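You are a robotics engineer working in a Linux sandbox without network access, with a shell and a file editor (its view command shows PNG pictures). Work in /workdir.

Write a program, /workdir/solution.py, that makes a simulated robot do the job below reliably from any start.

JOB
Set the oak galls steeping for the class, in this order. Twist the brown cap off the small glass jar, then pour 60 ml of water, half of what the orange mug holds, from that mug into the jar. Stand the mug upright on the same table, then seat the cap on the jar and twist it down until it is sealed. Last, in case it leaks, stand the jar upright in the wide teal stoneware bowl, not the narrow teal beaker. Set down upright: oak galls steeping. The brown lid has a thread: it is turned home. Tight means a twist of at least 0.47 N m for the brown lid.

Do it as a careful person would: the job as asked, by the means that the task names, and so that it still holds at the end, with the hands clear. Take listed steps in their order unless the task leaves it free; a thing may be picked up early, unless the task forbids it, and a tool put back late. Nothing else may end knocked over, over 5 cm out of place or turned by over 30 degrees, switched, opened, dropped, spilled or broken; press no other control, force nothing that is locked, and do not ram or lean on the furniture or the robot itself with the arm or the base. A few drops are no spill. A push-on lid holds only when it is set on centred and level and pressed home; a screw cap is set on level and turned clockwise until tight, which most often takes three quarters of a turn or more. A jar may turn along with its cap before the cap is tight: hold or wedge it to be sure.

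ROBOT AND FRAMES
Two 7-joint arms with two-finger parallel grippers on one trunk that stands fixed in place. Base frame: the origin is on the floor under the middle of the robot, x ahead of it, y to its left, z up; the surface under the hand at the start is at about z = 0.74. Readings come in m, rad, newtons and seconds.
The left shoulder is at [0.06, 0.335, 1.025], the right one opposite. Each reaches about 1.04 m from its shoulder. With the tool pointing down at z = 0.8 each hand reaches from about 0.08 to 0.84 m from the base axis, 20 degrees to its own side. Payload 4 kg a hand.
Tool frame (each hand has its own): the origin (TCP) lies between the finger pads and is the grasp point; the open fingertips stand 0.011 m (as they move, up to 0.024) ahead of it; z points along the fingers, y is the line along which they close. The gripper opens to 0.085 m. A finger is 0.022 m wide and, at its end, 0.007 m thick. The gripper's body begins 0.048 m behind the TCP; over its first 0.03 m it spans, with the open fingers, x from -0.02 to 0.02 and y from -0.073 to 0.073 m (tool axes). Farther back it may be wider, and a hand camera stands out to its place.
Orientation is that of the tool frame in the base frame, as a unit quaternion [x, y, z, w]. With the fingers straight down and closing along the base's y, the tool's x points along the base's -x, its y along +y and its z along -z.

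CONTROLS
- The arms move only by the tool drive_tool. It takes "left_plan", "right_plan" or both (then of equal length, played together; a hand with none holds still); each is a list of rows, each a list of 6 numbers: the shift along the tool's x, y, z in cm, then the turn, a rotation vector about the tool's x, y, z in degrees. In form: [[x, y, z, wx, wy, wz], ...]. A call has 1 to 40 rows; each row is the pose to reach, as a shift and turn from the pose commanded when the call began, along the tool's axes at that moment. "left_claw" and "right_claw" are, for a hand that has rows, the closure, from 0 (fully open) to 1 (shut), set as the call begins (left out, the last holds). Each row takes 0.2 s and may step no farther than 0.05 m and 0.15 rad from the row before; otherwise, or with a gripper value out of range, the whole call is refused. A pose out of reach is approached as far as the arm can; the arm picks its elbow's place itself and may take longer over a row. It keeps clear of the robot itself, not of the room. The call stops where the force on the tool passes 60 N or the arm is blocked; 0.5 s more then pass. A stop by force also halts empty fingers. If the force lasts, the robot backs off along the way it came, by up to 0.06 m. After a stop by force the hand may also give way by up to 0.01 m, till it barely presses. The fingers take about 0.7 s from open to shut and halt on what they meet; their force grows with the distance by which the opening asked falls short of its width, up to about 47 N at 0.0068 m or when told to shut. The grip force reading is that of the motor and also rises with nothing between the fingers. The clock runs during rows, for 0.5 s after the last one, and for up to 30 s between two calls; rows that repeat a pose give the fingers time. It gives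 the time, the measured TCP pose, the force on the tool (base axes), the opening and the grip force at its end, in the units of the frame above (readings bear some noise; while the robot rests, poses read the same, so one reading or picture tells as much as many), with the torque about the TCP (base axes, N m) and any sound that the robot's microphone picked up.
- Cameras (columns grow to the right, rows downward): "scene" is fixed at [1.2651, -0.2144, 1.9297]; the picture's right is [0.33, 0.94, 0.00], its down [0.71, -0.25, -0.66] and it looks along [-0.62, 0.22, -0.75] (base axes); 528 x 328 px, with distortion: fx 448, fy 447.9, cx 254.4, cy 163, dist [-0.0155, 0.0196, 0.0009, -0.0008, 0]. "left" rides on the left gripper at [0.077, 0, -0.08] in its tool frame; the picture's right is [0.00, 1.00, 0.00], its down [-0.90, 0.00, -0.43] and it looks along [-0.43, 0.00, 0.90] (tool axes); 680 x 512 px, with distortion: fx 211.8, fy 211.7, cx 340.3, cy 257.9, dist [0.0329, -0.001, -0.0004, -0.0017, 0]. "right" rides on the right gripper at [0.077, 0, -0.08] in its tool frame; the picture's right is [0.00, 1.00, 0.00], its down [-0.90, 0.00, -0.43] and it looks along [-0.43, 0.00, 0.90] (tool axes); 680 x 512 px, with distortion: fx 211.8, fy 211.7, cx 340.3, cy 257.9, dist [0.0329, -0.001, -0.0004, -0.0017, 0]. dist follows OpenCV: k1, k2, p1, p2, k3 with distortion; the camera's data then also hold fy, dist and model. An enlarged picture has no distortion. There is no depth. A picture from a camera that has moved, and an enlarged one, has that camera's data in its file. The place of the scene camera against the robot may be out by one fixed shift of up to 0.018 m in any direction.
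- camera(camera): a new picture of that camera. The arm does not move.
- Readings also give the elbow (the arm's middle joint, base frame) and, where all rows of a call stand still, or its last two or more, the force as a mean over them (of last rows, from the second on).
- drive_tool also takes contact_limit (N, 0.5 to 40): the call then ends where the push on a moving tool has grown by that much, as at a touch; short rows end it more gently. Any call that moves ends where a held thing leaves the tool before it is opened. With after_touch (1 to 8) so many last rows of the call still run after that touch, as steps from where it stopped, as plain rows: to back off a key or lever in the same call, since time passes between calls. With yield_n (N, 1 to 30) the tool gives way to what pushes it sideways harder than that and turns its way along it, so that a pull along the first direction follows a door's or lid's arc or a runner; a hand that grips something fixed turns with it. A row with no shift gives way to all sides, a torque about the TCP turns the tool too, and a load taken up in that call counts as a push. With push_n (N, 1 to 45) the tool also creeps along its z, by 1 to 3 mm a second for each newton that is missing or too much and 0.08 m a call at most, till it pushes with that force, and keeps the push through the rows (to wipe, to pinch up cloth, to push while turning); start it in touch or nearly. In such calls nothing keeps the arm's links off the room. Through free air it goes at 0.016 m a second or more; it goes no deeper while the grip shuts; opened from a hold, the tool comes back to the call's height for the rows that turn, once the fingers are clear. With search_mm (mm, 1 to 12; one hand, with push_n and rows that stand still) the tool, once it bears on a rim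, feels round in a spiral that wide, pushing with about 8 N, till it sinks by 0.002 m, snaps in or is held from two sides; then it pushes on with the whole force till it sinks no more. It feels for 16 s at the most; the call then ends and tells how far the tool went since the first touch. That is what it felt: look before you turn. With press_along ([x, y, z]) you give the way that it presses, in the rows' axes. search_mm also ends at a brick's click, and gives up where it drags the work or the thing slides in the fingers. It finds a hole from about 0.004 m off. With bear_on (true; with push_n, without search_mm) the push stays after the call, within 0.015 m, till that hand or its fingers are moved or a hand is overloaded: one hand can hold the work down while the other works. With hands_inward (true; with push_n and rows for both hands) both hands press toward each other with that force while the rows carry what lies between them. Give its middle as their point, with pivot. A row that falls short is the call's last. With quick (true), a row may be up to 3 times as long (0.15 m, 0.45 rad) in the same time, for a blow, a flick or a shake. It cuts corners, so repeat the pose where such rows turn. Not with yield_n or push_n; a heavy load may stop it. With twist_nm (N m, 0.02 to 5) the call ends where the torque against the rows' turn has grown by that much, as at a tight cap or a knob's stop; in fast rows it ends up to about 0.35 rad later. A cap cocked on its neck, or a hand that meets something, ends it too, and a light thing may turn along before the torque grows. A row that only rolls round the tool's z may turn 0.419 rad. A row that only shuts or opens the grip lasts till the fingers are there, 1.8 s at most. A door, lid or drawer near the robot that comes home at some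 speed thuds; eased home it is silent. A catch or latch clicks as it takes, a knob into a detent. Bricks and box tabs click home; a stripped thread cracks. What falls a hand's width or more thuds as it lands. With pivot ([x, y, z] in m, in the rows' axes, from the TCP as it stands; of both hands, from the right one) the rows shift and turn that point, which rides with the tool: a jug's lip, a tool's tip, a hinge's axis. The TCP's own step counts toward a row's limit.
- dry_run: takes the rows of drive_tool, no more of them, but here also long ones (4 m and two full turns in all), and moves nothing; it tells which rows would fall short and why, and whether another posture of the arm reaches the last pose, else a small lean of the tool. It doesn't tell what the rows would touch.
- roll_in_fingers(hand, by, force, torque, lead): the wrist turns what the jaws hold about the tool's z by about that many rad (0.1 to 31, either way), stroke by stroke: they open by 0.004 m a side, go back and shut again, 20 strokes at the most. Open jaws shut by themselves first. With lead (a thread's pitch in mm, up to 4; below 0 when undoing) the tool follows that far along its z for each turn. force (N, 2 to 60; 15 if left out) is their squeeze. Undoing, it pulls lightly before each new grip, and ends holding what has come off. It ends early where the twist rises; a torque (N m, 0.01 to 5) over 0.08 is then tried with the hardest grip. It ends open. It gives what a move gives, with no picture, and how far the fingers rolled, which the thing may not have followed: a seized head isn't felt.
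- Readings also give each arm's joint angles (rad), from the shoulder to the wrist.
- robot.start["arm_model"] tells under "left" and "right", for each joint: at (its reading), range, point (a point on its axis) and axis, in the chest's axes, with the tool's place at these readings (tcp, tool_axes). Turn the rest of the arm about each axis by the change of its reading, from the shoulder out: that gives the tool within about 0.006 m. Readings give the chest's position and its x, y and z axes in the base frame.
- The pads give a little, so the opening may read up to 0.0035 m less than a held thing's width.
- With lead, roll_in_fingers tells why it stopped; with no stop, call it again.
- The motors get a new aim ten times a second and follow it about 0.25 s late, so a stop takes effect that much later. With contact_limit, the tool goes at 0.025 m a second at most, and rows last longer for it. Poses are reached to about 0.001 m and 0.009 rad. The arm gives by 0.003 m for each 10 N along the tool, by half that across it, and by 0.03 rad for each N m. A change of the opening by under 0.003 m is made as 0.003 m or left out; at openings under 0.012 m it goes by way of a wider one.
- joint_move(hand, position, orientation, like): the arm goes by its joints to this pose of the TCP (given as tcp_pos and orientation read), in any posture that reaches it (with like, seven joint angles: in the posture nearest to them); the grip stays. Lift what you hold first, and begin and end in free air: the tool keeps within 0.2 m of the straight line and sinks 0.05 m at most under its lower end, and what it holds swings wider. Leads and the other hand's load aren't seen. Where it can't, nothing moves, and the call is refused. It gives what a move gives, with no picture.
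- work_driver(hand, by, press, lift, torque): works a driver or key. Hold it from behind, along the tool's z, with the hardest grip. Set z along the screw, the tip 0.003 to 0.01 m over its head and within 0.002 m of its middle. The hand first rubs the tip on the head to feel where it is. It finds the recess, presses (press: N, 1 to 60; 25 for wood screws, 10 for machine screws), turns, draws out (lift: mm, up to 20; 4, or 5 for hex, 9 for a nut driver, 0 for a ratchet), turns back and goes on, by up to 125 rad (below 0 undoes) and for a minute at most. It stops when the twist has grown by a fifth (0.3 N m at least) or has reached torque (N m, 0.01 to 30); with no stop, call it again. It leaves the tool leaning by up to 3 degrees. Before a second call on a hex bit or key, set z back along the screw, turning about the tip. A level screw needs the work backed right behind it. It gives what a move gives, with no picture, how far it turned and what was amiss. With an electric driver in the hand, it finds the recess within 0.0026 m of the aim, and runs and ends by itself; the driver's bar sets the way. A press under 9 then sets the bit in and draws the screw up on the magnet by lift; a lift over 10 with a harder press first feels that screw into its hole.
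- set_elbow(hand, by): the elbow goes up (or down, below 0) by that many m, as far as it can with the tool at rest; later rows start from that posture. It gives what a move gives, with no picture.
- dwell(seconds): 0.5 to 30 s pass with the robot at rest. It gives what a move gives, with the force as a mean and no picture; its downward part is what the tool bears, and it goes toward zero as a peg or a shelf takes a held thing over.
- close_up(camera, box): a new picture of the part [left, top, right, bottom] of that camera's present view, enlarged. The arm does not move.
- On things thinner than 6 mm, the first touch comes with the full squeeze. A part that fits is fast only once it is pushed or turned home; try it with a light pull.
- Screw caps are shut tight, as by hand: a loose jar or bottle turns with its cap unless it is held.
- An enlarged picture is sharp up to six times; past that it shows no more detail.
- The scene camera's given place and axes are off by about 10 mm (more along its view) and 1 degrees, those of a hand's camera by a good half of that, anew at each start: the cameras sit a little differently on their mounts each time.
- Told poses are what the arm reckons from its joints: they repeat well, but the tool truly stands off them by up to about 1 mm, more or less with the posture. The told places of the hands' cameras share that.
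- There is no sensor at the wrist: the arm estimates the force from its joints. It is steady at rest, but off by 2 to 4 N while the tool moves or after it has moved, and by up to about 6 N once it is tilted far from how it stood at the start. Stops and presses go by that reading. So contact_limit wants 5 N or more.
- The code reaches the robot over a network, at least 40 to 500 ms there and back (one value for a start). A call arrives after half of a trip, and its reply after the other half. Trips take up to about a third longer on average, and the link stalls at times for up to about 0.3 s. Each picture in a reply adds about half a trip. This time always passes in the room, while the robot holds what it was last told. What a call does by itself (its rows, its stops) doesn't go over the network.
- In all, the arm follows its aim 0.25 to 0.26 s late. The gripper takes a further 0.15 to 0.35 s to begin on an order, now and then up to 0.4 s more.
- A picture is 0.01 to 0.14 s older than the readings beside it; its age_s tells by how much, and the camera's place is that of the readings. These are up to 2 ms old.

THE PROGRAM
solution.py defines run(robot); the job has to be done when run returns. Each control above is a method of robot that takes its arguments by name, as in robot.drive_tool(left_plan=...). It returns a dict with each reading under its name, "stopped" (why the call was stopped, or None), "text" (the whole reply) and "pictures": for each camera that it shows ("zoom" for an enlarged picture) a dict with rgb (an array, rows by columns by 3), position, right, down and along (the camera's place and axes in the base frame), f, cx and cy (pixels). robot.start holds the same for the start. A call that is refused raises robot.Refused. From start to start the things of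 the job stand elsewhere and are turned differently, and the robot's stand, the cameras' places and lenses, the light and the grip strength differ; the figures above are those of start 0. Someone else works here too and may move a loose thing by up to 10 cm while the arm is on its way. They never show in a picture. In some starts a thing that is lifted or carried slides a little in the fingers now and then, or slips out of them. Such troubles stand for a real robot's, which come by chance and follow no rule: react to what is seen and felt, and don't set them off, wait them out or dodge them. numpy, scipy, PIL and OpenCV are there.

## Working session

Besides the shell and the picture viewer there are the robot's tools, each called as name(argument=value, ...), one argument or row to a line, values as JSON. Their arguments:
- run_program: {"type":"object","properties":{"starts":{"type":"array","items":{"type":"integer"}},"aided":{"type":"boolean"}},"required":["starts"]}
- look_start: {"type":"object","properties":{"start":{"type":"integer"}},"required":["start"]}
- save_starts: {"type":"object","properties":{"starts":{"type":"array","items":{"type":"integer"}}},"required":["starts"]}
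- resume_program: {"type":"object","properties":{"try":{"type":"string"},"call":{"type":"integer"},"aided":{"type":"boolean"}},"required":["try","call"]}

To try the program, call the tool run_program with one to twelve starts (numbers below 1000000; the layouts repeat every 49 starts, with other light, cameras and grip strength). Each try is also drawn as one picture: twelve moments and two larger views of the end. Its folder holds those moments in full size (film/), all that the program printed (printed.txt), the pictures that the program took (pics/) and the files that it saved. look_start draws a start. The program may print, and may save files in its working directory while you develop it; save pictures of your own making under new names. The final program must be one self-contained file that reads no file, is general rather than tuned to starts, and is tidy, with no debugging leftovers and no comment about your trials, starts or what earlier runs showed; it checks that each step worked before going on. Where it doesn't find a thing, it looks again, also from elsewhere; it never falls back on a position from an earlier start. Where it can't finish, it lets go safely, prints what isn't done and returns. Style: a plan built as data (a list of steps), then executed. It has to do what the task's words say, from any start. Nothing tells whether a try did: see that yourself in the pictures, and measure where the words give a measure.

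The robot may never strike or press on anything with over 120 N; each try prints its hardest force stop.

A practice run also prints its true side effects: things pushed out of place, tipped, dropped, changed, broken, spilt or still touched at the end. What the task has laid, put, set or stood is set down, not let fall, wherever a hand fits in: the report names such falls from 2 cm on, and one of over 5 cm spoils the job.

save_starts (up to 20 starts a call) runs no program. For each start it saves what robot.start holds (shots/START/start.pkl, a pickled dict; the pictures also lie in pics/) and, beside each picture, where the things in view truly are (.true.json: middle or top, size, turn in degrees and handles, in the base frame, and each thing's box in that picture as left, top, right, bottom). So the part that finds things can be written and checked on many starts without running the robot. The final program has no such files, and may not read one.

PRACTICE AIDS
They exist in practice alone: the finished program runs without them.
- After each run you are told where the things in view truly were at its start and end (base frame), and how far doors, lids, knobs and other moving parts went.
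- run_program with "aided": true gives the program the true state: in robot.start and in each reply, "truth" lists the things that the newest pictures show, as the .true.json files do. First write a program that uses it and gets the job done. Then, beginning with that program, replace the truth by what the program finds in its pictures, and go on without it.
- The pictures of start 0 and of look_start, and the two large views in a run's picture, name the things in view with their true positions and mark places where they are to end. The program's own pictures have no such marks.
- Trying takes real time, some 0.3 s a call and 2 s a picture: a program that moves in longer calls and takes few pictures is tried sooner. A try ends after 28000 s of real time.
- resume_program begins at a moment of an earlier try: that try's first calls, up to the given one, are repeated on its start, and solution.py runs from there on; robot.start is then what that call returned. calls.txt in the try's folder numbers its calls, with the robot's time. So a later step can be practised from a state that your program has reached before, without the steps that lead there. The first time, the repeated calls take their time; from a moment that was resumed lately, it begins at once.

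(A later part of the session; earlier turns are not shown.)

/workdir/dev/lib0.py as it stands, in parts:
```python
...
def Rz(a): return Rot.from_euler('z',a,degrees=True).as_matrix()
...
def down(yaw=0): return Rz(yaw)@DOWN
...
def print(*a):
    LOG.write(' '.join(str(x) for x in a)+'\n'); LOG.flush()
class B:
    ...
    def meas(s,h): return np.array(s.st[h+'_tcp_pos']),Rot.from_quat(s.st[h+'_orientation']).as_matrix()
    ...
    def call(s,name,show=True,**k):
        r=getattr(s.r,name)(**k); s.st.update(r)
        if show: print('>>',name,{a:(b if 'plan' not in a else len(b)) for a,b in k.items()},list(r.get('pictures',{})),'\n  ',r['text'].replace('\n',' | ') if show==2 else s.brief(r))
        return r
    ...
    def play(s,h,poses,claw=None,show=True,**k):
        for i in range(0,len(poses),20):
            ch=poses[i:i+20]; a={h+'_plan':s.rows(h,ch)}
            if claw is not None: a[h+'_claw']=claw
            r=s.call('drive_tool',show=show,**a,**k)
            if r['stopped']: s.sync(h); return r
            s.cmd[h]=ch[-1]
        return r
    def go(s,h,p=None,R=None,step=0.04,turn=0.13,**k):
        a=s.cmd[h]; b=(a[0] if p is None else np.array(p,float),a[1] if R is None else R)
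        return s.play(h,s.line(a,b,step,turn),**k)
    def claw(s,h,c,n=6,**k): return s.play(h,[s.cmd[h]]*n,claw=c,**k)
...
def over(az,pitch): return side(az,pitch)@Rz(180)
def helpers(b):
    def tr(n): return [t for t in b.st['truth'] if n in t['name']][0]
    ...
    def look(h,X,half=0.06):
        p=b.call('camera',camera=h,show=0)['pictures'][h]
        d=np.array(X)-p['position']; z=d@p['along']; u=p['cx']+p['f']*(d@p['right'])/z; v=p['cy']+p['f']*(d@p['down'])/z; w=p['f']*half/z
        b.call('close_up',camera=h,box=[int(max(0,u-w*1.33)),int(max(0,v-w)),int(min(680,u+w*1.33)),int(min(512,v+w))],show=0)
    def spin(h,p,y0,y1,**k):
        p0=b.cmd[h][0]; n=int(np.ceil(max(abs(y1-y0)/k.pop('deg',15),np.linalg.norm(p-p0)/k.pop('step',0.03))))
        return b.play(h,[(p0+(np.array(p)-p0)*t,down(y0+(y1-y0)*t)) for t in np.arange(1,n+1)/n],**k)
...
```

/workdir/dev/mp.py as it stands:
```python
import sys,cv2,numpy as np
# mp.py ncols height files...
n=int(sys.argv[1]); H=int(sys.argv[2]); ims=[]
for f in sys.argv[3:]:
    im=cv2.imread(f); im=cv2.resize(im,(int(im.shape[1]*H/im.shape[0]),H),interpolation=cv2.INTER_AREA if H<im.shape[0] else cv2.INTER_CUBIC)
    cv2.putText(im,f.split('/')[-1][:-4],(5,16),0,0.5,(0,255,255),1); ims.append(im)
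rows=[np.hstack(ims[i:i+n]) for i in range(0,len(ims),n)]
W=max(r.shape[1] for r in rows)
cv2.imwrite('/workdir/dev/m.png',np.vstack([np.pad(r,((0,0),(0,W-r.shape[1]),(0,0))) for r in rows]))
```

```bash
cd /workdir; sed 's/ r:\[.*g0.[01]//; s/.name.: .mug., //; s/.size.: [^]]*\], //' runs/019_start14/log.txt | cut -c1-220; cat runs/019_start14/calls.txt | tail -20 | tr '\n' ';'; python3 dev/mp.py 3 400 $(ls runs/019_start14/pics/*.png | tail -6)
```

```text
[0.0, 0.878, 0.325, 2.122, -1.363, 1.587, 3.028] [0.3848, 0.335, 1.2919]
>> drive_tool {'left_plan': 3} [] 
   l:[0.4201, 0.115, 0.8106] F[-0.7, -1.5, 2.6] M[0.84, 0.2, 0.27] w0.0851 g0.0 t120.0 stop=None
[-0.503, 1.189, -0.363, 2.032, -1.182, 0.981, 3.058] [0.399, 0.5231, 1.184]
>> drive_tool {'left_plan': 13, 'contact_limit': 6} [] 
   l:[0.4198, 0.0525, 0.7935] F[-0.9, 0.0, 2.8] M[0.7, 0.21, 0.15] w0.0851 g0.1 t123.4 stop=None
[0.42  0.05  0.787] {'centre': [0.401, 0.05, 0.787], 'yaw': -180.0, 'tilt': 0, 'foot_top_z': [0.74, 0.835], 'handles': [[0.347, 0.049, 0.795]]}
>> drive_tool {'left_plan': 6, 'left_claw': 0.22} [] 
   l:[0.4196, 0.0527, 0.7936] F[-1.9, 1.0, 4.0] M[0.79, 0.15, 0.15] w0.0783 g49.8 t126.7 stop=None
[0.41999711 0.0493316  0.787     ] {'centre': [0.401, 0.049, 0.787], 'yaw': -179.0, 'tilt': 0, 'foot_top_z': [0.74, 0.835], 'handles': [[0.347, 0.049, 0.795]]}
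>> drive_tool {'left_plan': 4} [] 
   l:[0.4199, 0.0531, 0.8235] F[-1.5, -1.4, -1.8] M[0.55, 0.34, 0.3] w0.0783 g49.9 t129.0 stop=None
[0.42  0.05  0.817] {'centre': [0.401, 0.05, 0.817], 'yaw': -180.0, 'tilt': 0, 'foot_top_z': [0.77, 0.865], 'handles': [[0.347, 0.049, 0.825]]}
>> drive_tool {'left_plan': 6, 'left_claw': 0.0} [] 
   l:[0.4202, 0.0529, 0.8229] F[-1.5, -1.5, -1.2] M[0.7, 0.3, 0.37] w0.0855 g0.9 t131.4 stop=None
[0.41498843 0.05366309 0.805     ] {'centre': [0.396, 0.053, 0.805], 'yaw': -178.0, 'tilt': 13, 'foot_top_z': [0.744, 0.867], 'handles': [[0.346, 0.05, 0.825]]}
>> drive_tool {'left_plan': 6, 'left_claw': 0.22} [] 
   l:[0.4204, 0.0528, 0.8232] F[-1.5, -1.5, 3.0] M[0.71, 0.3, 0.37] w0.0855 g47.0 t135.5 stop=None
[0.41598843 0.05266309 0.805     ] {'centre': [0.397, 0.052, 0.805], 'yaw': -178.0, 'tilt': 13, 'foot_top_z': [0.744, 0.867], 'handles': [[0.346, 0.05, 0.825]]}
>> drive_tool {'left_plan': 7, 'contact_limit': 6} [] 
   l:[0.4198, 0.0527, 0.8066] F[-1.5, -0.7, 3.7] M[0.68, 0.07, 0.2] w0.0794 g49.1 t137.6 stop=stopped in row 7 (left hand): the force on the tool changed by as much as was asked; the commanded pose now lies on the row's 
[0.41897396 0.05099438 0.794     ] {'centre': [0.4, 0.05, 0.794], 'yaw': -177.0, 'tilt': 5, 'foot_top_z': [0.741, 0.848], 'handles': [[0.347, 0.046, 0.805]]}
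>> drive_tool {'left_plan': 6, 'left_claw': 0.0} [] 
   l:[0.4195, 0.0531, 0.8069] F[-3.2, -0.3, 3.2] M[0.72, 0.07, 0.11] w0.0851 g0.0 t140.7 stop=None
>> drive_tool {'left_plan': 1} [] 
   l:[0.4199, 0.0529, 0.7941] F[-3.3, -0.9, 3.8] M[0.84, 0.14, 0.21] w0.0851 g0.3 t141.7 stop=None
>> drive_tool {'left_plan': 6, 'left_claw': 0.22} [] 
   l:[0.4196, 0.053, 0.7946] F[-2.7, -0.4, 5.7] M[0.86, 0.1, 0.07] w0.0768 g48.2 t144.3 stop=None
[0.41943562 0.05459652 0.787     ] {'centre': [0.401, 0.05, 0.787], 'yaw': -166.0, 'tilt': 0, 'foot_top_z': [0.74, 0.835], 'handles': [[0.349, 0.037, 0.795]]}
50 110.5 s drive_tool;51 112.0 s drive_tool;52 115.4 s drive_tool;53 118.3 s drive_tool;54 120.0 s drive_tool;55 123.4 s drive_tool;56 123.7 s camera;57 124.0 s close_up;58 126.7 s drive_tool;59 127.0 s camera;60 127.3 s close_up;61 129.0 s drive_tool;62 131.4 s drive_tool;63 131.6 s camera;64 132.0 s close_up;65 135.5 s drive_tool;66 137.6 s drive_tool;67 140.7 s drive_tool;68 141.7 s drive_tool;69 144.3 s drive_tool;
```

View /workdir/dev/m.png

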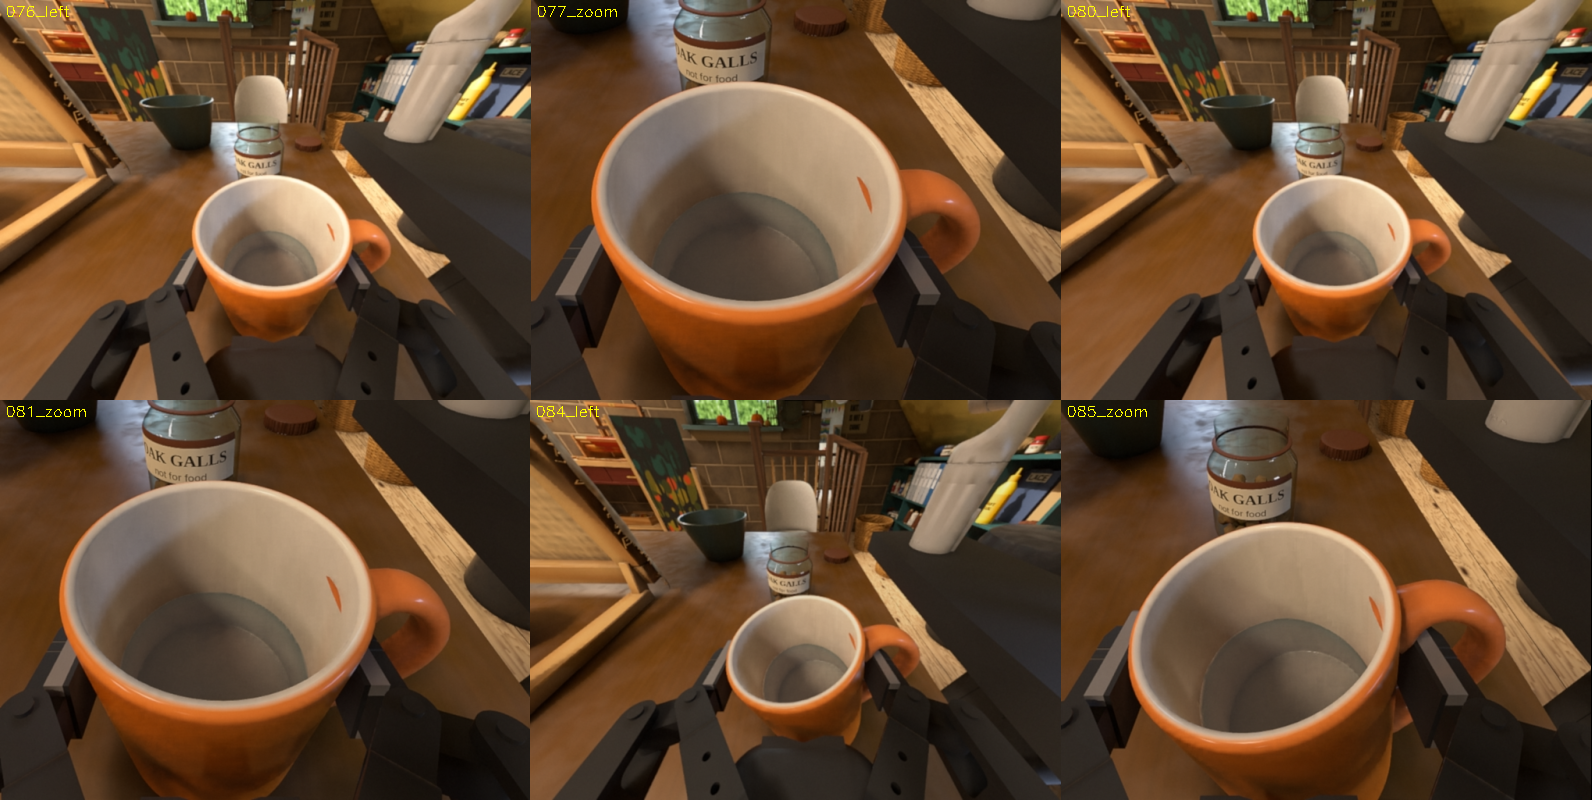

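```bash
cd /workdir; cat > dev/e15.py <<'EOF'
def run(robot):
    b=B(robot); tr,mug,look,spin=helpers(b)
    Q=np.array([0.42,0.05,0]); J=np.array([0.4305,-0.117,0])
    R0=over(-90,15); ax=R0[:,2]; G=Q+[0,0,0.793]-0.003*ax
    e=Rz(-PSI)[:,0]; lip0=Q+[0,0,0.835]+0.039*e; axis=np.cross([0,0,1],e)
    def arc(t):
        Rt=Rot.from_rotvec(axis*np.radians(t)).as_matrix()
        L=J+OFF*e+[0,0,0.838+np.interp(t,[0,30,45,60,74],[0.115,0.095,HT+0.032,HT+0.007,HT])]
        return L-Rt@(lip0-G),Rt@R0
    b.go('right',J+[-0.0,-0.13,0.90],over(90,25)@Rz(180) if 0 else down(90-180),show=0) if 0 else 0
    b.go('left',G+[0,0,0.12],step=0.02,show=0)
    b.go('left',arc(0)[0],step=0.02,show=0)
    b.play('left',[arc(t) for t in np.arange(3,55,3)]+[arc(54)]*2,show=0); print(b.st['left_joint angles'],b.st['left_elbow'])
    b.call('camera',camera='left',show=0)
    b.play('left',[arc(t) for t in np.linspace(54,END,N+1)[1:]],show=0); print(b.st['left_joint angles'],b.st['left_elbow'],tr('mug')['tilt'],tr('jar')['centre'])
    for k in range(5):
        b.call('close_up',camera='left',box=[150,130,420,330],show=0); print(b.st['time'])
        b.call('dwell',seconds=0.5,show=0)
    b.play('left',[arc(t) for t in np.arange(END-6,40,-6)],show=0)
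    b.call('camera',camera='left',show=0)
    b.play('left',[arc(t) for t in np.arange(39,-1,-3)],show=0)
    b.go('left',G+[0,0,0.12],step=0.02,show=0)
    b.go('left',G+[0,0,0.01],step=0.02,show=0)
    b.go('left',G-[0,0,0.004],step=0.004,contact_limit=6,show=0)
    b.call('dwell',seconds=2,show=0)
    look('left',Q+[-0.0,0,0.81],0.05)
    b.claw('left',0,show=0); b.go('left',G-0.065*ax,step=0.01,show=0)
EOF
(cat dev/lib0.py dev/e15.py; echo "PSI,OFF,HT,END,N=0,-0.002,0.030,74,5") > solution.py
```

```text
(no output)
```

resume_program(
  try="019_start14",
  call=61,
  aided=true,
)

```text
start 14: the program ran to its end; ended at 169 s after 26 calls; force stops 0; side effects: none; picture: runs/020_start14/film.png
truly, at the start (base frame, m): oak gall jar middle [0.431, -0.117, 0.789], turned 166.0 degrees; mug middle [0.331, 0.215, 0.787], turned -91.0 degrees; stoneware bowl middle [0.602, -0.295, 0.786], turned -117.0 degrees; brown lid middle [0.431, -0.117, 0.834], turned 166.0 degrees; yarn ball middle [0.66, 0.192, 0.78], turned -120.0 degrees
truly, at the end (base frame, m): oak gall jar middle [0.43, -0.117, 0.789], turned 165.0 degrees; mug middle [0.402, 0.048, 0.787], turned -170.0 degrees; stoneware bowl middle [0.602, -0.295, 0.786], turned -117.0 degrees; brown lid middle [0.321, -0.271, 0.747], turned -52.0 degrees; yarn ball middle [0.66, 0.192, 0.78], turned -120.0 degrees; yarn ball middle [0.325, 0.43, 0.78], turned -100.0 degrees; yarn ball middle [0.78, 0.086, 0.78], turned 160.0 degrees; yarn ball middle [0.727, 0.307, 0.78], turned 160.0 degrees; yarn ball middle [0.812, 0.191, 0.78], turned 130.0 degrees; yarn ball middle [0.688, 0.437, 0.78], turned 180.0 degrees; yarn ball middle [0.822, -0.02, 0.78], turned 180.0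 degrees
```

```bash
cd /workdir; cat runs/020_start14/log.txt; python3 dev/mp.py 3 400 $(ls runs/020_start14/pics/*.png | tail -9)
```

```text
[-0.278, 1.389, -1.019, 1.962, -1.215, 0.442, 1.918] [0.455, 0.4511, 1.106]
[-0.236, 1.382, -0.915, 1.887, -1.171, 0.641, 1.546] [0.4588, 0.434, 1.1088] 73 [0.43, -0.117, 0.789]
140.2
141.9
143.6
145.2
146.8
```

View /workdir/dev/m.png

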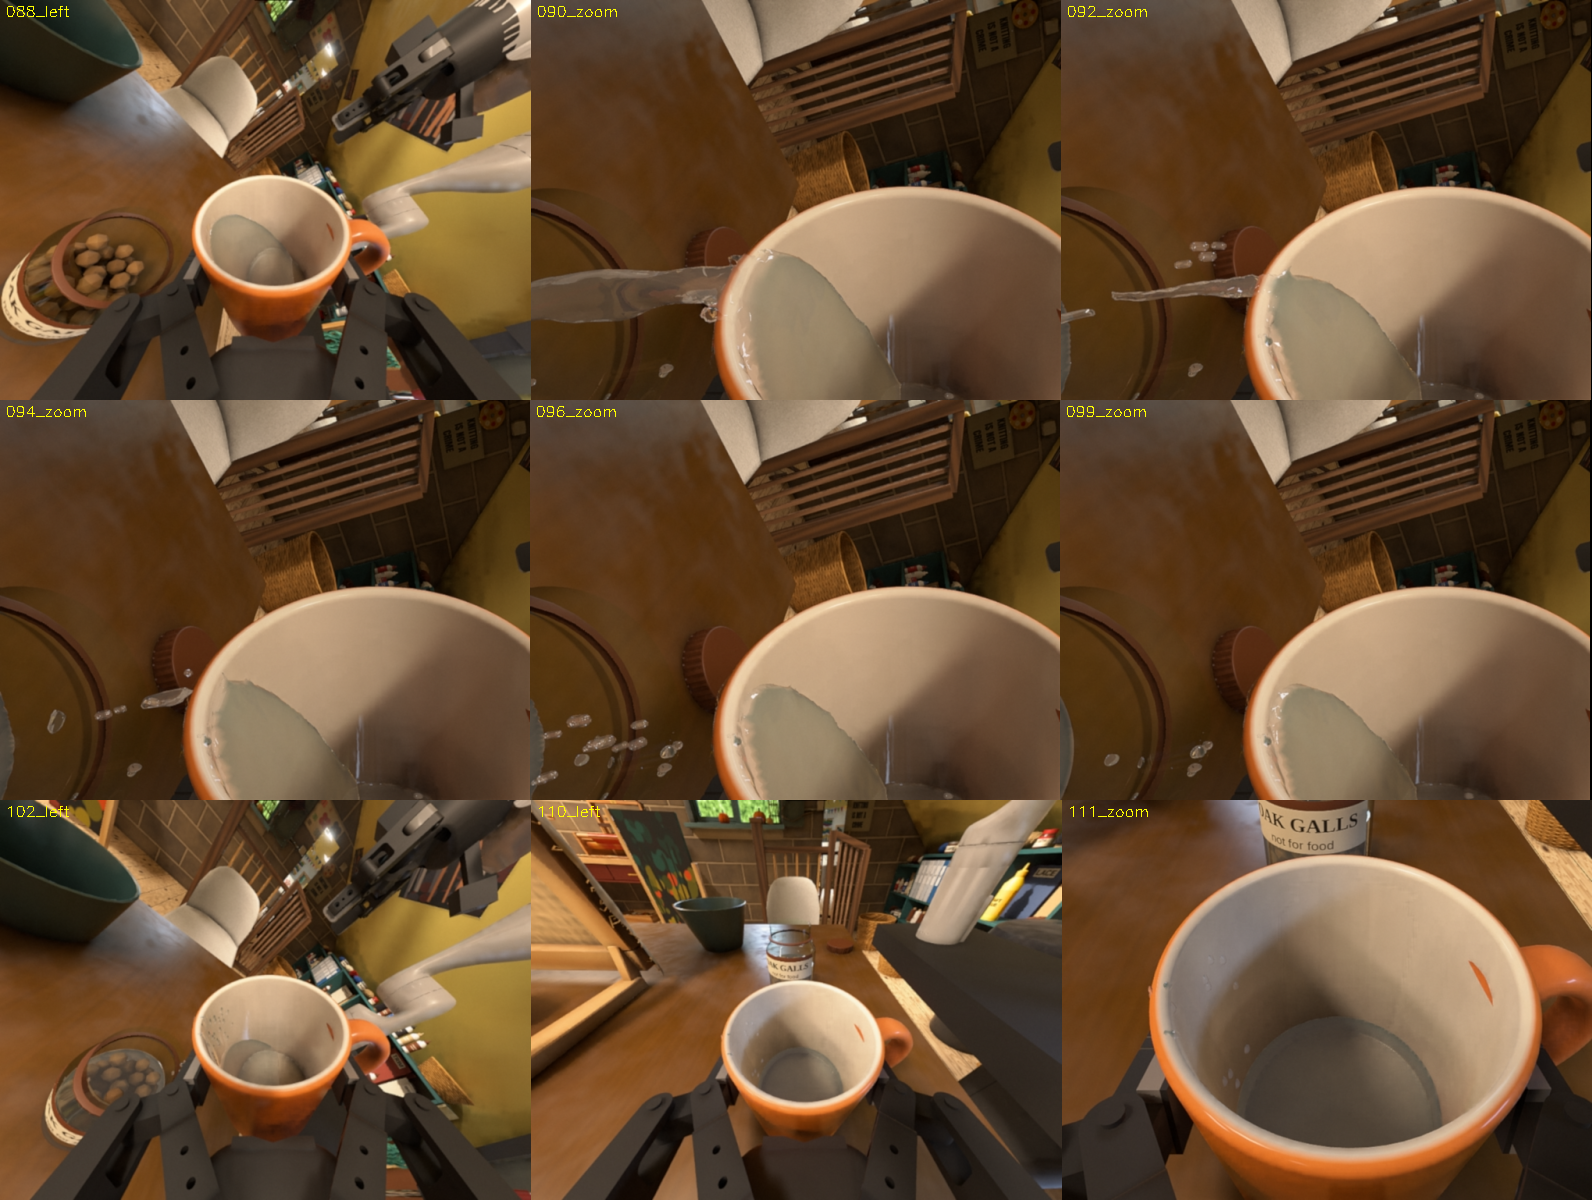

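```bash
cd /workdir; cat > dev/e16.py <<'EOF'
def run(robot):
    b=B(robot); tr,mug,look,spin=helpers(b)
    Q=np.array([0.42,0.05,0]); J=np.array([0.4305,-0.117,0])
    R0=over(-90,15); ax=R0[:,2]; G=Q+[0,0,0.793]-0.003*ax
    e=Rz(-PSI)[:,0]; lip0=Q+[0,0,0.835]+0.039*e; axis=np.cross([0,0,1],e)
    def arc(t):
        Rt=Rot.from_rotvec(axis*np.radians(t)).as_matrix()
        L=J+OFF*e+LAT*axis+[0,0,0.838+np.interp(t,[0,30,45,60,74],[0.115,0.095,HT+0.032,HT+0.007,HT])]
        return L-Rt@(lip0-G),Rt@R0
    b.go('left',G+[0,0,0.12],step=0.02,show=0)
    b.go('left',arc(0)[0],step=0.02,show=0)
    b.play('left',[arc(t) for t in np.arange(3,55,3)]+[arc(54)]*2,show=0)
    b.play('left',[arc(t) for t in np.linspace(54,END,N+1)[1:]]+[arc(END)]*HOLD+[arc(t) for t in np.arange(END-6,40,-6)],show=0)
    b.play('left',[arc(t) for t in np.arange(39,-1,-3)],show=0)
    b.go('left',G+[0,0,0.12],step=0.02,show=0)
    b.go('left',G+[0,0,0.01],step=0.02,show=0)
    b.go('left',G,step=0.004,show=0)
    b.call('dwell',seconds=2,show=0)
    look('left',Q+[-0.0,0,0.81],0.05)
    b.claw('left',0,show=0); b.go('left',G-0.065*ax,step=0.01,show=0)
EOF
sed -i 's/for i in range(0,len(poses),20):/for i in range(0,len(poses),40):/; s/ch=poses\[i:i+20\]/ch=poses[i:i+40]/' dev/lib0.py
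(cat dev/lib0.py dev/e16.py; echo "PSI,OFF,LAT,HT,END,N,HOLD=0,-0.002,0,0.030,74,30,5") > solution.py
```

```text
(no output)
```

resume_program(
  try="019_start14",
  call=61,
)

```text
start 14: the program ran to its end; ended at 165 s after 13 calls; force stops 0; side effects: none; picture: runs/021_start14/film.png
truly, at the start (base frame, m): oak gall jar middle [0.431, -0.117, 0.789], turned 166.0 degrees; mug middle [0.331, 0.215, 0.787], turned -91.0 degrees; stoneware bowl middle [0.602, -0.295, 0.786], turned -117.0 degrees; brown lid middle [0.431, -0.117, 0.834], turned 166.0 degrees; yarn ball middle [0.66, 0.192, 0.78], turned -120.0 degrees
truly, at the end (base frame, m): oak gall jar middle [0.43, -0.117, 0.789], turned 165.0 degrees; mug middle [0.402, 0.047, 0.787], turned -173.0 degrees; stoneware bowl middle [0.602, -0.295, 0.786], turned -117.0 degrees; brown lid middle [0.321, -0.271, 0.747], turned -52.0 degrees; yarn ball middle [0.66, 0.192, 0.78], turned -120.0 degrees; yarn ball middle [0.325, 0.43, 0.78], turned -100.0 degrees; yarn ball middle [0.78, 0.086, 0.78], turned 160.0 degrees; yarn ball middle [0.727, 0.307, 0.78], turned 160.0 degrees; yarn ball middle [0.812, 0.191, 0.78], turned 130.0 degrees; yarn ball middle [0.688, 0.437, 0.78], turned 180.0 degrees; yarn ball middle [0.822, -0.02, 0.78], turned 180.0 degrees
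```

```bash
cd /workdir; (cat dev/lib0.py dev/e16.py; echo "PSI,OFF,LAT,HT,END,N,HOLD=0,0.008,0,0.030,74,5,20") > solution.py
```

```text
(no output)
```

resume_program(
  try="019_start14",
  call=61,
)

```text
start 14: the program ran to its end; ended at 163 s after 13 calls; force stops 0; side effects: none; picture: runs/022_start14/film.png
truly, at the start (base frame, m): oak gall jar middle [0.431, -0.117, 0.789], turned 166.0 degrees; mug middle [0.331, 0.215, 0.787], turned -91.0 degrees; stoneware bowl middle [0.602, -0.295, 0.786], turned -117.0 degrees; brown lid middle [0.431, -0.117, 0.834], turned 166.0 degrees; yarn ball middle [0.66, 0.192, 0.78], turned -120.0 degrees
truly, at the end (base frame, m): oak gall jar middle [0.43, -0.117, 0.789], turned 165.0 degrees; mug middle [0.402, 0.048, 0.787], turned -174.0 degrees; stoneware bowl middle [0.602, -0.295, 0.786], turned -117.0 degrees; brown lid middle [0.321, -0.271, 0.747], turned -52.0 degrees; yarn ball middle [0.66, 0.192, 0.78], turned -120.0 degrees; yarn ball middle [0.325, 0.43, 0.78], turned -100.0 degrees; yarn ball middle [0.78, 0.086, 0.78], turned 160.0 degrees; yarn ball middle [0.727, 0.307, 0.78], turned 160.0 degrees; yarn ball middle [0.812, 0.191, 0.78], turned 130.0 degrees; yarn ball middle [0.688, 0.437, 0.78], turned 180.0 degrees; yarn ball middle [0.822, -0.02, 0.78], turned 180.0 degrees
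```

```bash
cd /workdir; (cat dev/lib0.py dev/e16.py; echo "PSI,OFF,LAT,HT,END,N,HOLD=0,-0.012,0,0.030,74,5,20") > solution.py
```

```text
(no output)
```

resume_program(
  try="019_start14",
  call=61,
)

```text
start 14: the program ran to its end; ended at 163 s after 13 calls; force stops 0; side effects: none; picture: runs/023_start14/film.png
truly, at the start (base frame, m): oak gall jar middle [0.431, -0.117, 0.789], turned 166.0 degrees; mug middle [0.331, 0.215, 0.787], turned -91.0 degrees; stoneware bowl middle [0.602, -0.295, 0.786], turned -117.0 degrees; brown lid middle [0.431, -0.117, 0.834], turned 166.0 degrees; yarn ball middle [0.66, 0.192, 0.78], turned -120.0 degrees
truly, at the end (base frame, m): oak gall jar middle [0.43, -0.117, 0.789], turned 165.0 degrees; mug middle [0.402, 0.047, 0.787], turned -170.0 degrees; stoneware bowl middle [0.602, -0.295, 0.786], turned -117.0 degrees; brown lid middle [0.321, -0.271, 0.747], turned -52.0 degrees; yarn ball middle [0.66, 0.192, 0.78], turned -120.0 degrees; yarn ball middle [0.325, 0.43, 0.78], turned -100.0 degrees; yarn ball middle [0.78, 0.086, 0.78], turned 160.0 degrees; yarn ball middle [0.727, 0.307, 0.78], turned 160.0 degrees; yarn ball middle [0.812, 0.191, 0.78], turned 130.0 degrees; yarn ball middle [0.688, 0.437, 0.78], turned 180.0 degrees; yarn ball middle [0.822, -0.02, 0.78], turned 180.0 degrees
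```

```bash
cd /workdir; sed 's/J=np.array(\[0.4305,-0.117,0\])/J=np.array([0.47,0.0,0])/; s/^    b.go(.left.,G+\[0,0,0.12\],step=0.02,show=0)$/    b.call("dwell",seconds=2,show=0); look("left",Q+[0,0,0.84],0.05); b.go("left",G+[0,0,0.12],step=0.02,show=0)/' dev/e16.py | awk 'BEGIN{n=0} /look\("left",Q\+\[0,0,0.84\]/{n++; if(n==2){print "    b.go(\"left\",G+[0,0,0.12],step=0.02,show=0)"; next}} {print}' > dev/e17.py; (cat dev/lib0.py dev/e17.py; echo "PSI,OFF,LAT,HT,END,N,HOLD=0,0,0,0.030,74,5,20") > solution.py; tail -18 dev/e17.py
```

```text
    Q=np.array([0.42,0.05,0]); J=np.array([0.47,0.0,0])
    R0=over(-90,15); ax=R0[:,2]; G=Q+[0,0,0.793]-0.003*ax
    e=Rz(-PSI)[:,0]; lip0=Q+[0,0,0.835]+0.039*e; axis=np.cross([0,0,1],e)
    def arc(t):
        Rt=Rot.from_rotvec(axis*np.radians(t)).as_matrix()
        L=J+OFF*e+LAT*axis+[0,0,0.838+np.interp(t,[0,30,45,60,74],[0.115,0.095,HT+0.032,HT+0.007,HT])]
        return L-Rt@(lip0-G),Rt@R0
    b.call("dwell",seconds=2,show=0); look("left",Q+[0,0,0.84],0.05); b.go("left",G+[0,0,0.12],step=0.02,show=0)
    b.go('left',arc(0)[0],step=0.02,show=0)
    b.play('left',[arc(t) for t in np.arange(3,55,3)]+[arc(54)]*2,show=0)
    b.play('left',[arc(t) for t in np.linspace(54,END,N+1)[1:]]+[arc(END)]*HOLD+[arc(t) for t in np.arange(END-6,40,-6)],show=0)
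    b.play('left',[arc(t) for t in np.arange(39,-1,-3)],show=0)
    b.go("left",G+[0,0,0.12],step=0.02,show=0)
    b.go('left',G+[0,0,0.01],step=0.02,show=0)
    b.go('left',G,step=0.004,show=0)
    b.call('dwell',seconds=2,show=0)
    look('left',Q+[-0.0,0,0.81],0.05)
    b.claw('left',0,show=0); b.go('left',G-0.065*ax,step=0.01,show=0)
```

resume_program(
  try="019_start14",
  call=61,
)

```text
start 14: the program ran to its end; ended at 164 s after 16 calls; force stops 0; side effects: spilled 70 ml or g; something was spilt; picture: runs/024_start14/film.png
truly, at the start (base frame, m): oak gall jar middle [0.431, -0.117, 0.789], turned 166.0 degrees; mug middle [0.331, 0.215, 0.787], turned -91.0 degrees; stoneware bowl middle [0.602, -0.295, 0.786], turned -117.0 degrees; brown lid middle [0.431, -0.117, 0.834], turned 166.0 degrees; yarn ball middle [0.66, 0.192, 0.78], turned -120.0 degrees
truly, at the end (base frame, m): oak gall jar middle [0.43, -0.117, 0.789], turned 165.0 degrees; mug middle [0.401, 0.048, 0.787], turned -173.0 degrees; stoneware bowl middle [0.602, -0.295, 0.786], turned -117.0 degrees; brown lid middle [0.321, -0.271, 0.747], turned -52.0 degrees; yarn ball middle [0.66, 0.192, 0.78], turned -120.0 degrees; yarn ball middle [0.325, 0.43, 0.78], turned -100.0 degrees; yarn ball middle [0.78, 0.086, 0.78], turned 160.0 degrees; yarn ball middle [0.727, 0.307, 0.78], turned 160.0 degrees; yarn ball middle [0.812, 0.191, 0.78], turned 130.0 degrees; yarn ball middle [0.688, 0.437, 0.78], turned 180.0 degrees; yarn ball middle [0.822, -0.02, 0.78], turned 180.0 degrees
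```

```bash
cd /workdir; (cat dev/lib0.py dev/e17.py; echo "PSI,OFF,LAT,HT,END,N,HOLD=0,0,0,0.030,114,15,20") > solution.py
```

```text
(no output)
```

resume_program(
  try="019_start14",
  call=61,
)

```text
start 14: the program ran to its end; ended at 169 s after 17 calls; force stops 0; side effects: spilled 120 ml or g; something was spilt; picture: runs/025_start14/film.png
truly, at the start (base frame, m): oak gall jar middle [0.431, -0.117, 0.789], turned 166.0 degrees; mug middle [0.331, 0.215, 0.787], turned -91.0 degrees; stoneware bowl middle [0.602, -0.295, 0.786], turned -117.0 degrees; brown lid middle [0.431, -0.117, 0.834], turned 166.0 degrees; yarn ball middle [0.66, 0.192, 0.78], turned -120.0 degrees
truly, at the end (base frame, m): oak gall jar middle [0.43, -0.117, 0.789], turned 165.0 degrees; mug middle [0.401, 0.048, 0.787], turned -174.0 degrees; stoneware bowl middle [0.602, -0.295, 0.786], turned -117.0 degrees; brown lid middle [0.321, -0.271, 0.747], turned -52.0 degrees; yarn ball middle [0.66, 0.192, 0.78], turned -120.0 degrees; yarn ball middle [0.325, 0.43, 0.78], turned -100.0 degrees; yarn ball middle [0.78, 0.086, 0.78], turned 160.0 degrees; yarn ball middle [0.727, 0.307, 0.78], turned 160.0 degrees; yarn ball middle [0.812, 0.191, 0.78], turned 130.0 degrees; yarn ball middle [0.688, 0.437, 0.78], turned 180.0 degrees; yarn ball middle [0.822, -0.02, 0.78], turned 180.0 degrees
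```

```bash
cd /workdir; python3 dev/mp.py 3 430 $(ls runs/024_start14/pics/*zoom.png | tail -2) $(ls runs/025_start14/pics/*zoom.png | tail -1) runs/02[123]_start14/pics/*zoom.png; ls runs/02[1-5]_start14/pics/*zoom.png
```

```text
runs/021_start14/pics/098_zoom.png
runs/022_start14/pics/098_zoom.png
runs/023_start14/pics/098_zoom.png
runs/024_start14/pics/087_zoom.png
runs/024_start14/pics/101_zoom.png
runs/025_start14/pics/087_zoom.png
runs/025_start14/pics/102_zoom.png
```

View /workdir/dev/m.png

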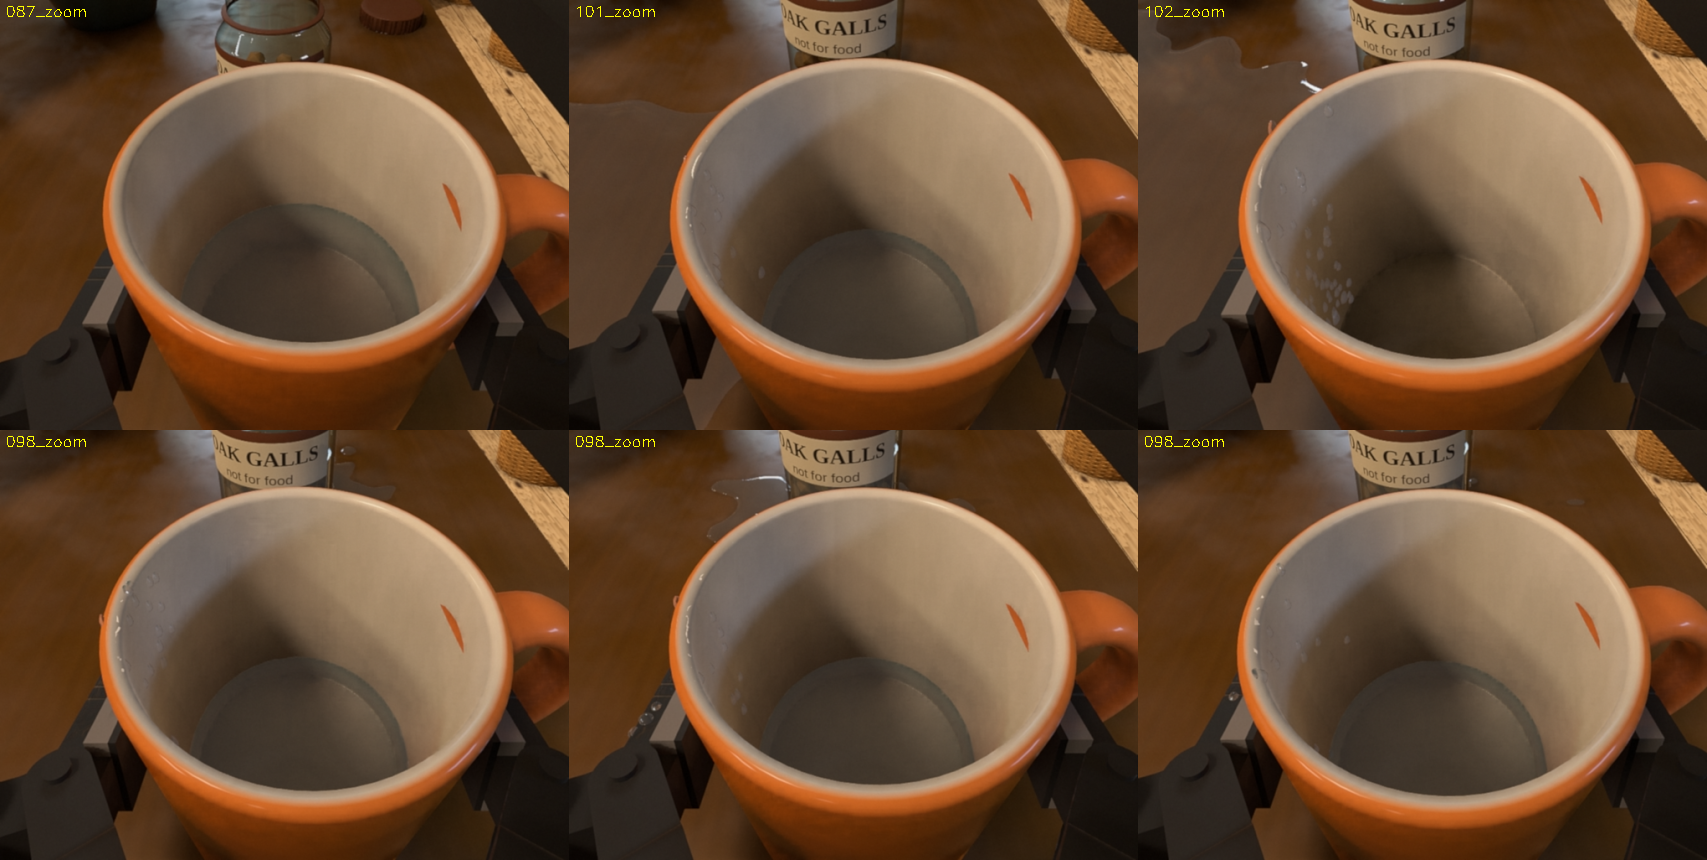

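```bash
cd /workdir; grep -n "8[2-9]\.[0-9] s" runs/017_start14/calls.txt; cat > dev/e18.py <<'EOF'
def run(robot):
    b=B(robot); tr,mug,look,spin=helpers(b)
    S=np.array([0.4305,-0.117,0]); C=np.array([0.321,-0.271,0]); ZC=0.8485
    b.call('camera',camera='right',show=0)
    def m(h): return f"F{b.st[h+'_contact_force']} Mz{b.st[h+'_moment'][2]} z{b.st[h+'_tcp_pos'][2]}"
    def st(tag,r=None): print(tag,m('right'),'L',m('left'),tr('lid')['centre'],tr('lid')['yaw'],tr('lid')['tilt'],tr('jar')['yaw'],'hand %.1f'%np.degrees(np.arctan2(*(-b.meas('right')[1][1::-1,0]))),r and r['stopped'] and r['stopped'][:90],[l for l in r['text'].split('\n') if 'sound' in l or 'heard' in l] if r else '')
    b.go('right',C+[0,0,0.7625],down(-40),show=0)
    b.claw('right',0.45,show=0)
    b.go('right',C+[0,0,0.89],step=0.02,show=0)
    b.go('right',S+[0,0,0.89],step=0.02,show=0)
    b.go('right',S+[0,0,0.866],step=0.01,show=0); st('above')
    look('left',S+[0,0,0.84],0.04)
    r=b.go('right',S+[0,0,0.846],step=0.002,contact_limit=5,show=0); st('touch',r)
    z=b.st['right_tcp_pos'][2]-0.001
    done=0
    for k in range(6):
        a=-40
        while a>-140:
            z-=0.003*10/360
            r=spin('right',S+[0,0,z],a,a-10,show=0,deg=2.5,twist_nm=0.7); a-=10; st(k,r)
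            if r['stopped']: done+=1; a=np.degrees(np.arctan2(*(-b.meas('right')[1][1::-1,0])))
            if done==3: break
        if done==3: break
        b.claw('right',0.15,n=3,show=0)
        spin('right',S+[0,0,z],-140,-40,show=0,deg=20)
        b.claw('right',1,n=4,show=0)
    b.claw('right',0.1,show=0); st('open'); print(tr('lid'))
EOF
cat dev/lib0.py dev/e18.py > solution.py
```

```text
37:37 82.9 s drive_tool
38:38 85.3 s drive_tool
39:39 87.4 s drive_tool
40:40 89.8 s drive_tool
```

resume_program(
  try="017_start14",
  call=38,
  aided=true,
)

```text
start 14: the program ran to its end; ended at 180 s after 59 calls; force stops 0; side effects: gall jar is still touched; picture: runs/026_start14/film.png
truly, at the start (base frame, m): oak gall jar middle [0.431, -0.117, 0.789], turned 166.0 degrees; mug middle [0.331, 0.215, 0.787], turned -91.0 degrees; stoneware bowl middle [0.602, -0.295, 0.786], turned -117.0 degrees; brown lid middle [0.431, -0.117, 0.834], turned 166.0 degrees; yarn ball middle [0.66, 0.192, 0.78], turned -120.0 degrees
truly, at the end (base frame, m): oak gall jar middle [0.429, -0.117, 0.789], turned 159.0 degrees; mug middle [0.331, 0.215, 0.787], turned -91.0 degrees; stoneware bowl middle [0.602, -0.295, 0.786], turned -117.0 degrees; brown lid middle [0.429, -0.117, 0.834], turned -69.0 degrees; yarn ball middle [0.66, 0.192, 0.78], turned -120.0 degrees; yarn ball middle [0.78, 0.086, 0.78], turned 160.0 degrees; yarn ball middle [0.822, -0.02, 0.78], turned 180.0 degrees
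```

```bash
cd /workdir; cut -c1-260 runs/026_start14/log.txt
```

```text
above F[-3.2, 0.2, 0.7] Mz0.03 z0.8651 L F[-1.1, 0.2, 3.6] Mz0.17 z0.7839 [0.431, -0.117, 0.85] -52.0 0 165.0 hand -40.3 None 
touch F[-1.8, 0.0, 1.7] Mz0.05 z0.8607 L F[-1.0, 0.3, 3.6] Mz0.16 z0.7839 [0.431, -0.117, 0.846] -52.0 0 165.0 hand -40.3 stopped in row 4 (right hand): the force on the tool changed by as much as was asked; the  []
0 F[-0.1, 1.0, -0.7] Mz0.09 z0.8592 L F[-0.9, 0.1, 3.5] Mz0.13 z0.7839 [0.43, -0.117, 0.844] -62.0 0 165.0 hand -49.9 None []
0 F[-0.9, 2.5, 0.4] Mz-0.04 z0.8598 L F[-1.0, 0.2, 3.6] Mz0.14 z0.7839 [0.431, -0.117, 0.845] -72.0 0 165.0 hand -59.9 None []
0 F[-1.7, -1.3, 1.4] Mz-0.07 z0.8595 L F[-1.1, 0.3, 3.5] Mz0.15 z0.7839 [0.431, -0.117, 0.844] -82.0 0 165.0 hand -70.0 None []
0 F[-2.8, -1.0, 0.6] Mz-0.03 z0.8594 L F[-0.9, -0.1, 3.5] Mz0.14 z0.7839 [0.431, -0.117, 0.844] -91.0 0 165.0 hand -79.7 None []
0 F[-2.5, 0.3, 0.3] Mz-0.08 z0.859 L F[-1.1, 0.3, 3.5] Mz0.17 z0.7839 [0.431, -0.117, 0.844] -102.0 0 165.0 hand -89.8 None []
0 F[-1.1, -0.3, 1.1] Mz-0.01 z0.8593 L F[-0.9, 0.2, 3.5] Mz0.18 z0.7839 [0.431, -0.117, 0.844] -112.0 0 165.0 hand -100.0 None []
0 F[-2.2, 1.7, 2.0] Mz-0.01 z0.8584 L F[-0.9, 0.2, 3.6] Mz0.14 z0.7839 [0.43, -0.118, 0.843] -122.0 0 165.0 hand -110.0 None []
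0 F[-2.0, 1.0, 2.3] Mz0.01 z0.8584 L F[-0.9, 0.3, 3.6] Mz0.13 z0.7839 [0.431, -0.117, 0.843] -132.0 0 165.0 hand -119.9 None []
0 F[-2.2, 0.3, 0.1] Mz-0.04 z0.8592 L F[-0.9, 0.0, 3.5] Mz0.16 z0.7839 [0.431, -0.117, 0.844] -142.0 0 165.0 hand -129.9 None []
0 F[-2.6, 1.9, 0.0] Mz0.05 z0.8588 L F[-0.7, -0.1, 3.5] Mz0.14 z0.7839 [0.431, -0.117, 0.844] -152.0 0 165.0 hand -140.0 None []
1 F[-1.8, -0.3, 1.7] Mz0.07 z0.8588 L F[-1.0, 0.7, 3.4] Mz0.08 z0.7839 [0.43, -0.117, 0.837] -162.0 0 165.0 hand -49.8 None []
1 F[-3.0, 0.5, 0.6] Mz0.02 z0.8587 L F[-0.9, 0.5, 3.5] Mz0.1 z0.7839 [0.43, -0.117, 0.837] -171.0 0 165.0 hand -59.7 None []
1 F[-2.3, 1.1, 2.3] Mz0.02 z0.8586 L F[-1.0, 0.5, 3.4] Mz0.1 z0.7839 [0.43, -0.117, 0.837] 178.0 0 165.0 hand -69.9 None []
1 F[-3.5, 0.3, 1.5] Mz0.12 z0.8586 L F[-0.7, 0.9, 3.4] Mz0.12 z0.7839 [0.43, -0.117, 0.837] 169.0 0 165.0 hand -79.7 None []
1 F[-0.8, 0.8, 2.8] Mz0.02 z0.8584 L F[-0.4, 0.8, 3.4] Mz0.1 z0.7839 [0.43, -0.117, 0.836] 159.0 0 165.0 hand -89.8 None []
1 F[-1.7, -0.5, 3.3] Mz0.0 z0.8584 L F[0.0, -0.2, 3.4] Mz0.07 z0.7839 [0.43, -0.117, 0.836] 148.0 0 165.0 hand -100.0 None []
1 F[-1.6, 0.0, 1.3] Mz-0.02 z0.8583 L F[-0.1, 0.2, 3.1] Mz0.11 z0.7839 [0.43, -0.117, 0.836] 139.0 0 165.0 hand -109.7 None []
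1 F[-1.2, 1.1, 2.3] Mz-0.08 z0.8582 L F[0.4, -0.6, 3.1] Mz0.15 z0.7839 [0.431, -0.117, 0.836] 129.0 0 165.0 hand -119.7 None []
1 F[-2.4, -0.7, 1.1] Mz0.0 z0.8581 L F[1.1, 0.4, 2.0] Mz0.05 z0.7839 [0.431, -0.117, 0.836] 119.0 0 165.0 hand -129.7 None []
1 F[-3.4, -0.3, 4.0] Mz0.04 z0.858 L F[1.4, 0.3, 3.0] Mz0.05 z0.7839 [0.431, -0.117, 0.836] 108.0 0 165.0 hand -139.8 None []
2 F[-1.5, 0.2, 1.5] Mz0.02 z0.8577 L F[-1.0, -0.5, 2.6] Mz0.06 z0.7839 [0.43, -0.117, 0.836] 99.0 0 165.0 hand -49.8 None []
2 F[-0.4, 0.5, 1.2] Mz0.05 z0.8576 L F[-1.0, -0.6, 2.6] Mz0.04 z0.7839 [0.43, -0.117, 0.836] 88.0 0 165.0 hand -59.9 None []
2 F[-0.7, -1.2, 1.5] Mz0.12 z0.8575 L F[-0.9, -0.6, 2.6] Mz0.04 z0.7839 [0.43, -0.117, 0.836] 79.0 0 165.0 hand -69.8 None []
2 F[-0.2, 1.0, 2.0] Mz0.06 z0.8574 L F[-0.8, -0.7, 2.9] Mz0.01 z0.7839 [0.43, -0.117, 0.835] 68.0 0 165.0 hand -79.9 None []
2 F[-2.6, -0.3, 1.6] Mz0.04 z0.8573 L F[-0.5, -1.0, 2.7] Mz0.03 z0.7839 [0.43, -0.117, 0.835] 59.0 0 165.0 hand -89.7 None []
2 F[-2.2, -1.2, 1.8] Mz0.13 z0.8573 L F[-0.1, -0.1, 2.3] Mz-0.03 z0.7839 [0.431, -0.117, 0.835] 49.0 0 165.0 hand -100.0 None []
2 F[-0.3, 0.2, 0.9] Mz0.01 z0.8572 L F[-0.7, 0.4, 2.2] Mz0.03 z0.7839 [0.43, -0.117, 0.835] 38.0 0 165.0 hand -110.0 None []
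2 F[-1.0, -0.4, 1.5] Mz0.07 z0.8571 L F[-0.4, 0.4, 2.4] Mz0.01 z0.7839 [0.43, -0.117, 0.835] 28.0 0 165.0 hand -120.0 None []
2 F[-2.9, -2.8, 0.7] Mz-0.04 z0.857 L F[0.2, 0.9, 2.9] Mz0.09 z0.7839 [0.431, -0.117, 0.835] 19.0 0 165.0 hand -129.8 None []
2 F[-2.0, -0.1, 0.8] Mz0.05 z0.8569 L F[0.3, -0.3, 2.9] Mz0.09 z0.7839 [0.431, -0.117, 0.835] 9.0 0 165.0 hand -139.8 None []
3 F[-0.6, 0.8, 2.6] Mz0.16 z0.8567 L F[-1.3, -0.6, 3.3] Mz0.09 z0.7839 [0.43, -0.117, 0.835] -1.0 0 165.0 hand -50.1 None []
3 F[-0.1, -0.3, 1.1] Mz0.01 z0.8566 L F[-0.9, -0.8, 3.3] Mz0.09 z0.7839 [0.43, -0.117, 0.835] -11.0 0 165.0 hand -59.7 None []
3 F[-0.8, 1.3, 1.6] Mz-0.02 z0.8565 L F[-1.0, -0.8, 3.3] Mz0.11 z0.7839 [0.43, -0.117, 0.834] -21.0 0 165.0 hand -69.8 None []
3 F[-0.4, 0.7, 1.7] Mz0.02 z0.8564 L F[-0.8, -0.8, 3.3] Mz0.08 z0.7839 [0.43, -0.117, 0.834] -31.0 0 165.0 hand -79.9 None []
3 F[-1.4, -1.2, 1.2] Mz0.27 z0.8563 L F[-0.9, -0.1, 3.6] Mz-0.15 z0.7839 [0.43, -0.117, 0.834] -41.0 0 164.0 hand -89.4 None []
3 F[-0.8, 1.2, 4.6] Mz0.63 z0.8563 L F[1.9, -0.1, 3.3] Mz-0.51 z0.7839 [0.43, -0.117, 0.834] -50.0 0 164.0 hand -99.0 None []
3 F[-4.2, -2.4, 3.1] Mz0.78 z0.8562 L F[1.3, 0.8, 2.6] Mz-0.81 z0.7839 [0.43, -0.117, 0.834] -60.0 0 163.0 hand -108.6 None []
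3 F[-4.4, 0.7, 1.4] Mz0.07 z0.8563 L F[-0.4, -2.0, 5.1] Mz0.2 z0.7839 [0.43, -0.117, 0.834] -66.0 0 161.0 hand -114.5 stopped in row 4 (right hand): the torque grew by the amount asked; the commanded pose is  []
3 F[-2.4, 2.2, 0.9] Mz0.03 z0.8561 L F[-0.5, -2.1, 3.8] Mz0.08 z0.7838 [0.43, -0.116, 0.834] -68.0 0 160.0 hand -116.1 stopped in row 3 (right hand): the torque grew by the amount asked; the commanded pose is  []
3 F[-3.1, 2.9, 1.0] Mz0.16 z0.8561 L F[-0.5, -1.4, 3.2] Mz0.02 z0.7838 [0.429, -0.117, 0.834] -69.0 0 158.0 hand -117.3 stopped in row 3 (right hand): the torque grew by the amount asked; the commanded pose is  []
open F[-2.7, 1.6, 0.6] Mz0.02 z0.8562 L F[-0.6, -0.3, 2.7] Mz0.12 z0.7838 [0.429, -0.117, 0.834] -69.0 0 159.0 hand -117.6 None 
{'name': 'brown lid', 'centre': [0.429, -0.117, 0.834], 'size': [0.06, 0.059, 0.015], 'yaw': -69.0, 'tilt': 0, 'foot_top_z': [0.826, 0.841]}
```

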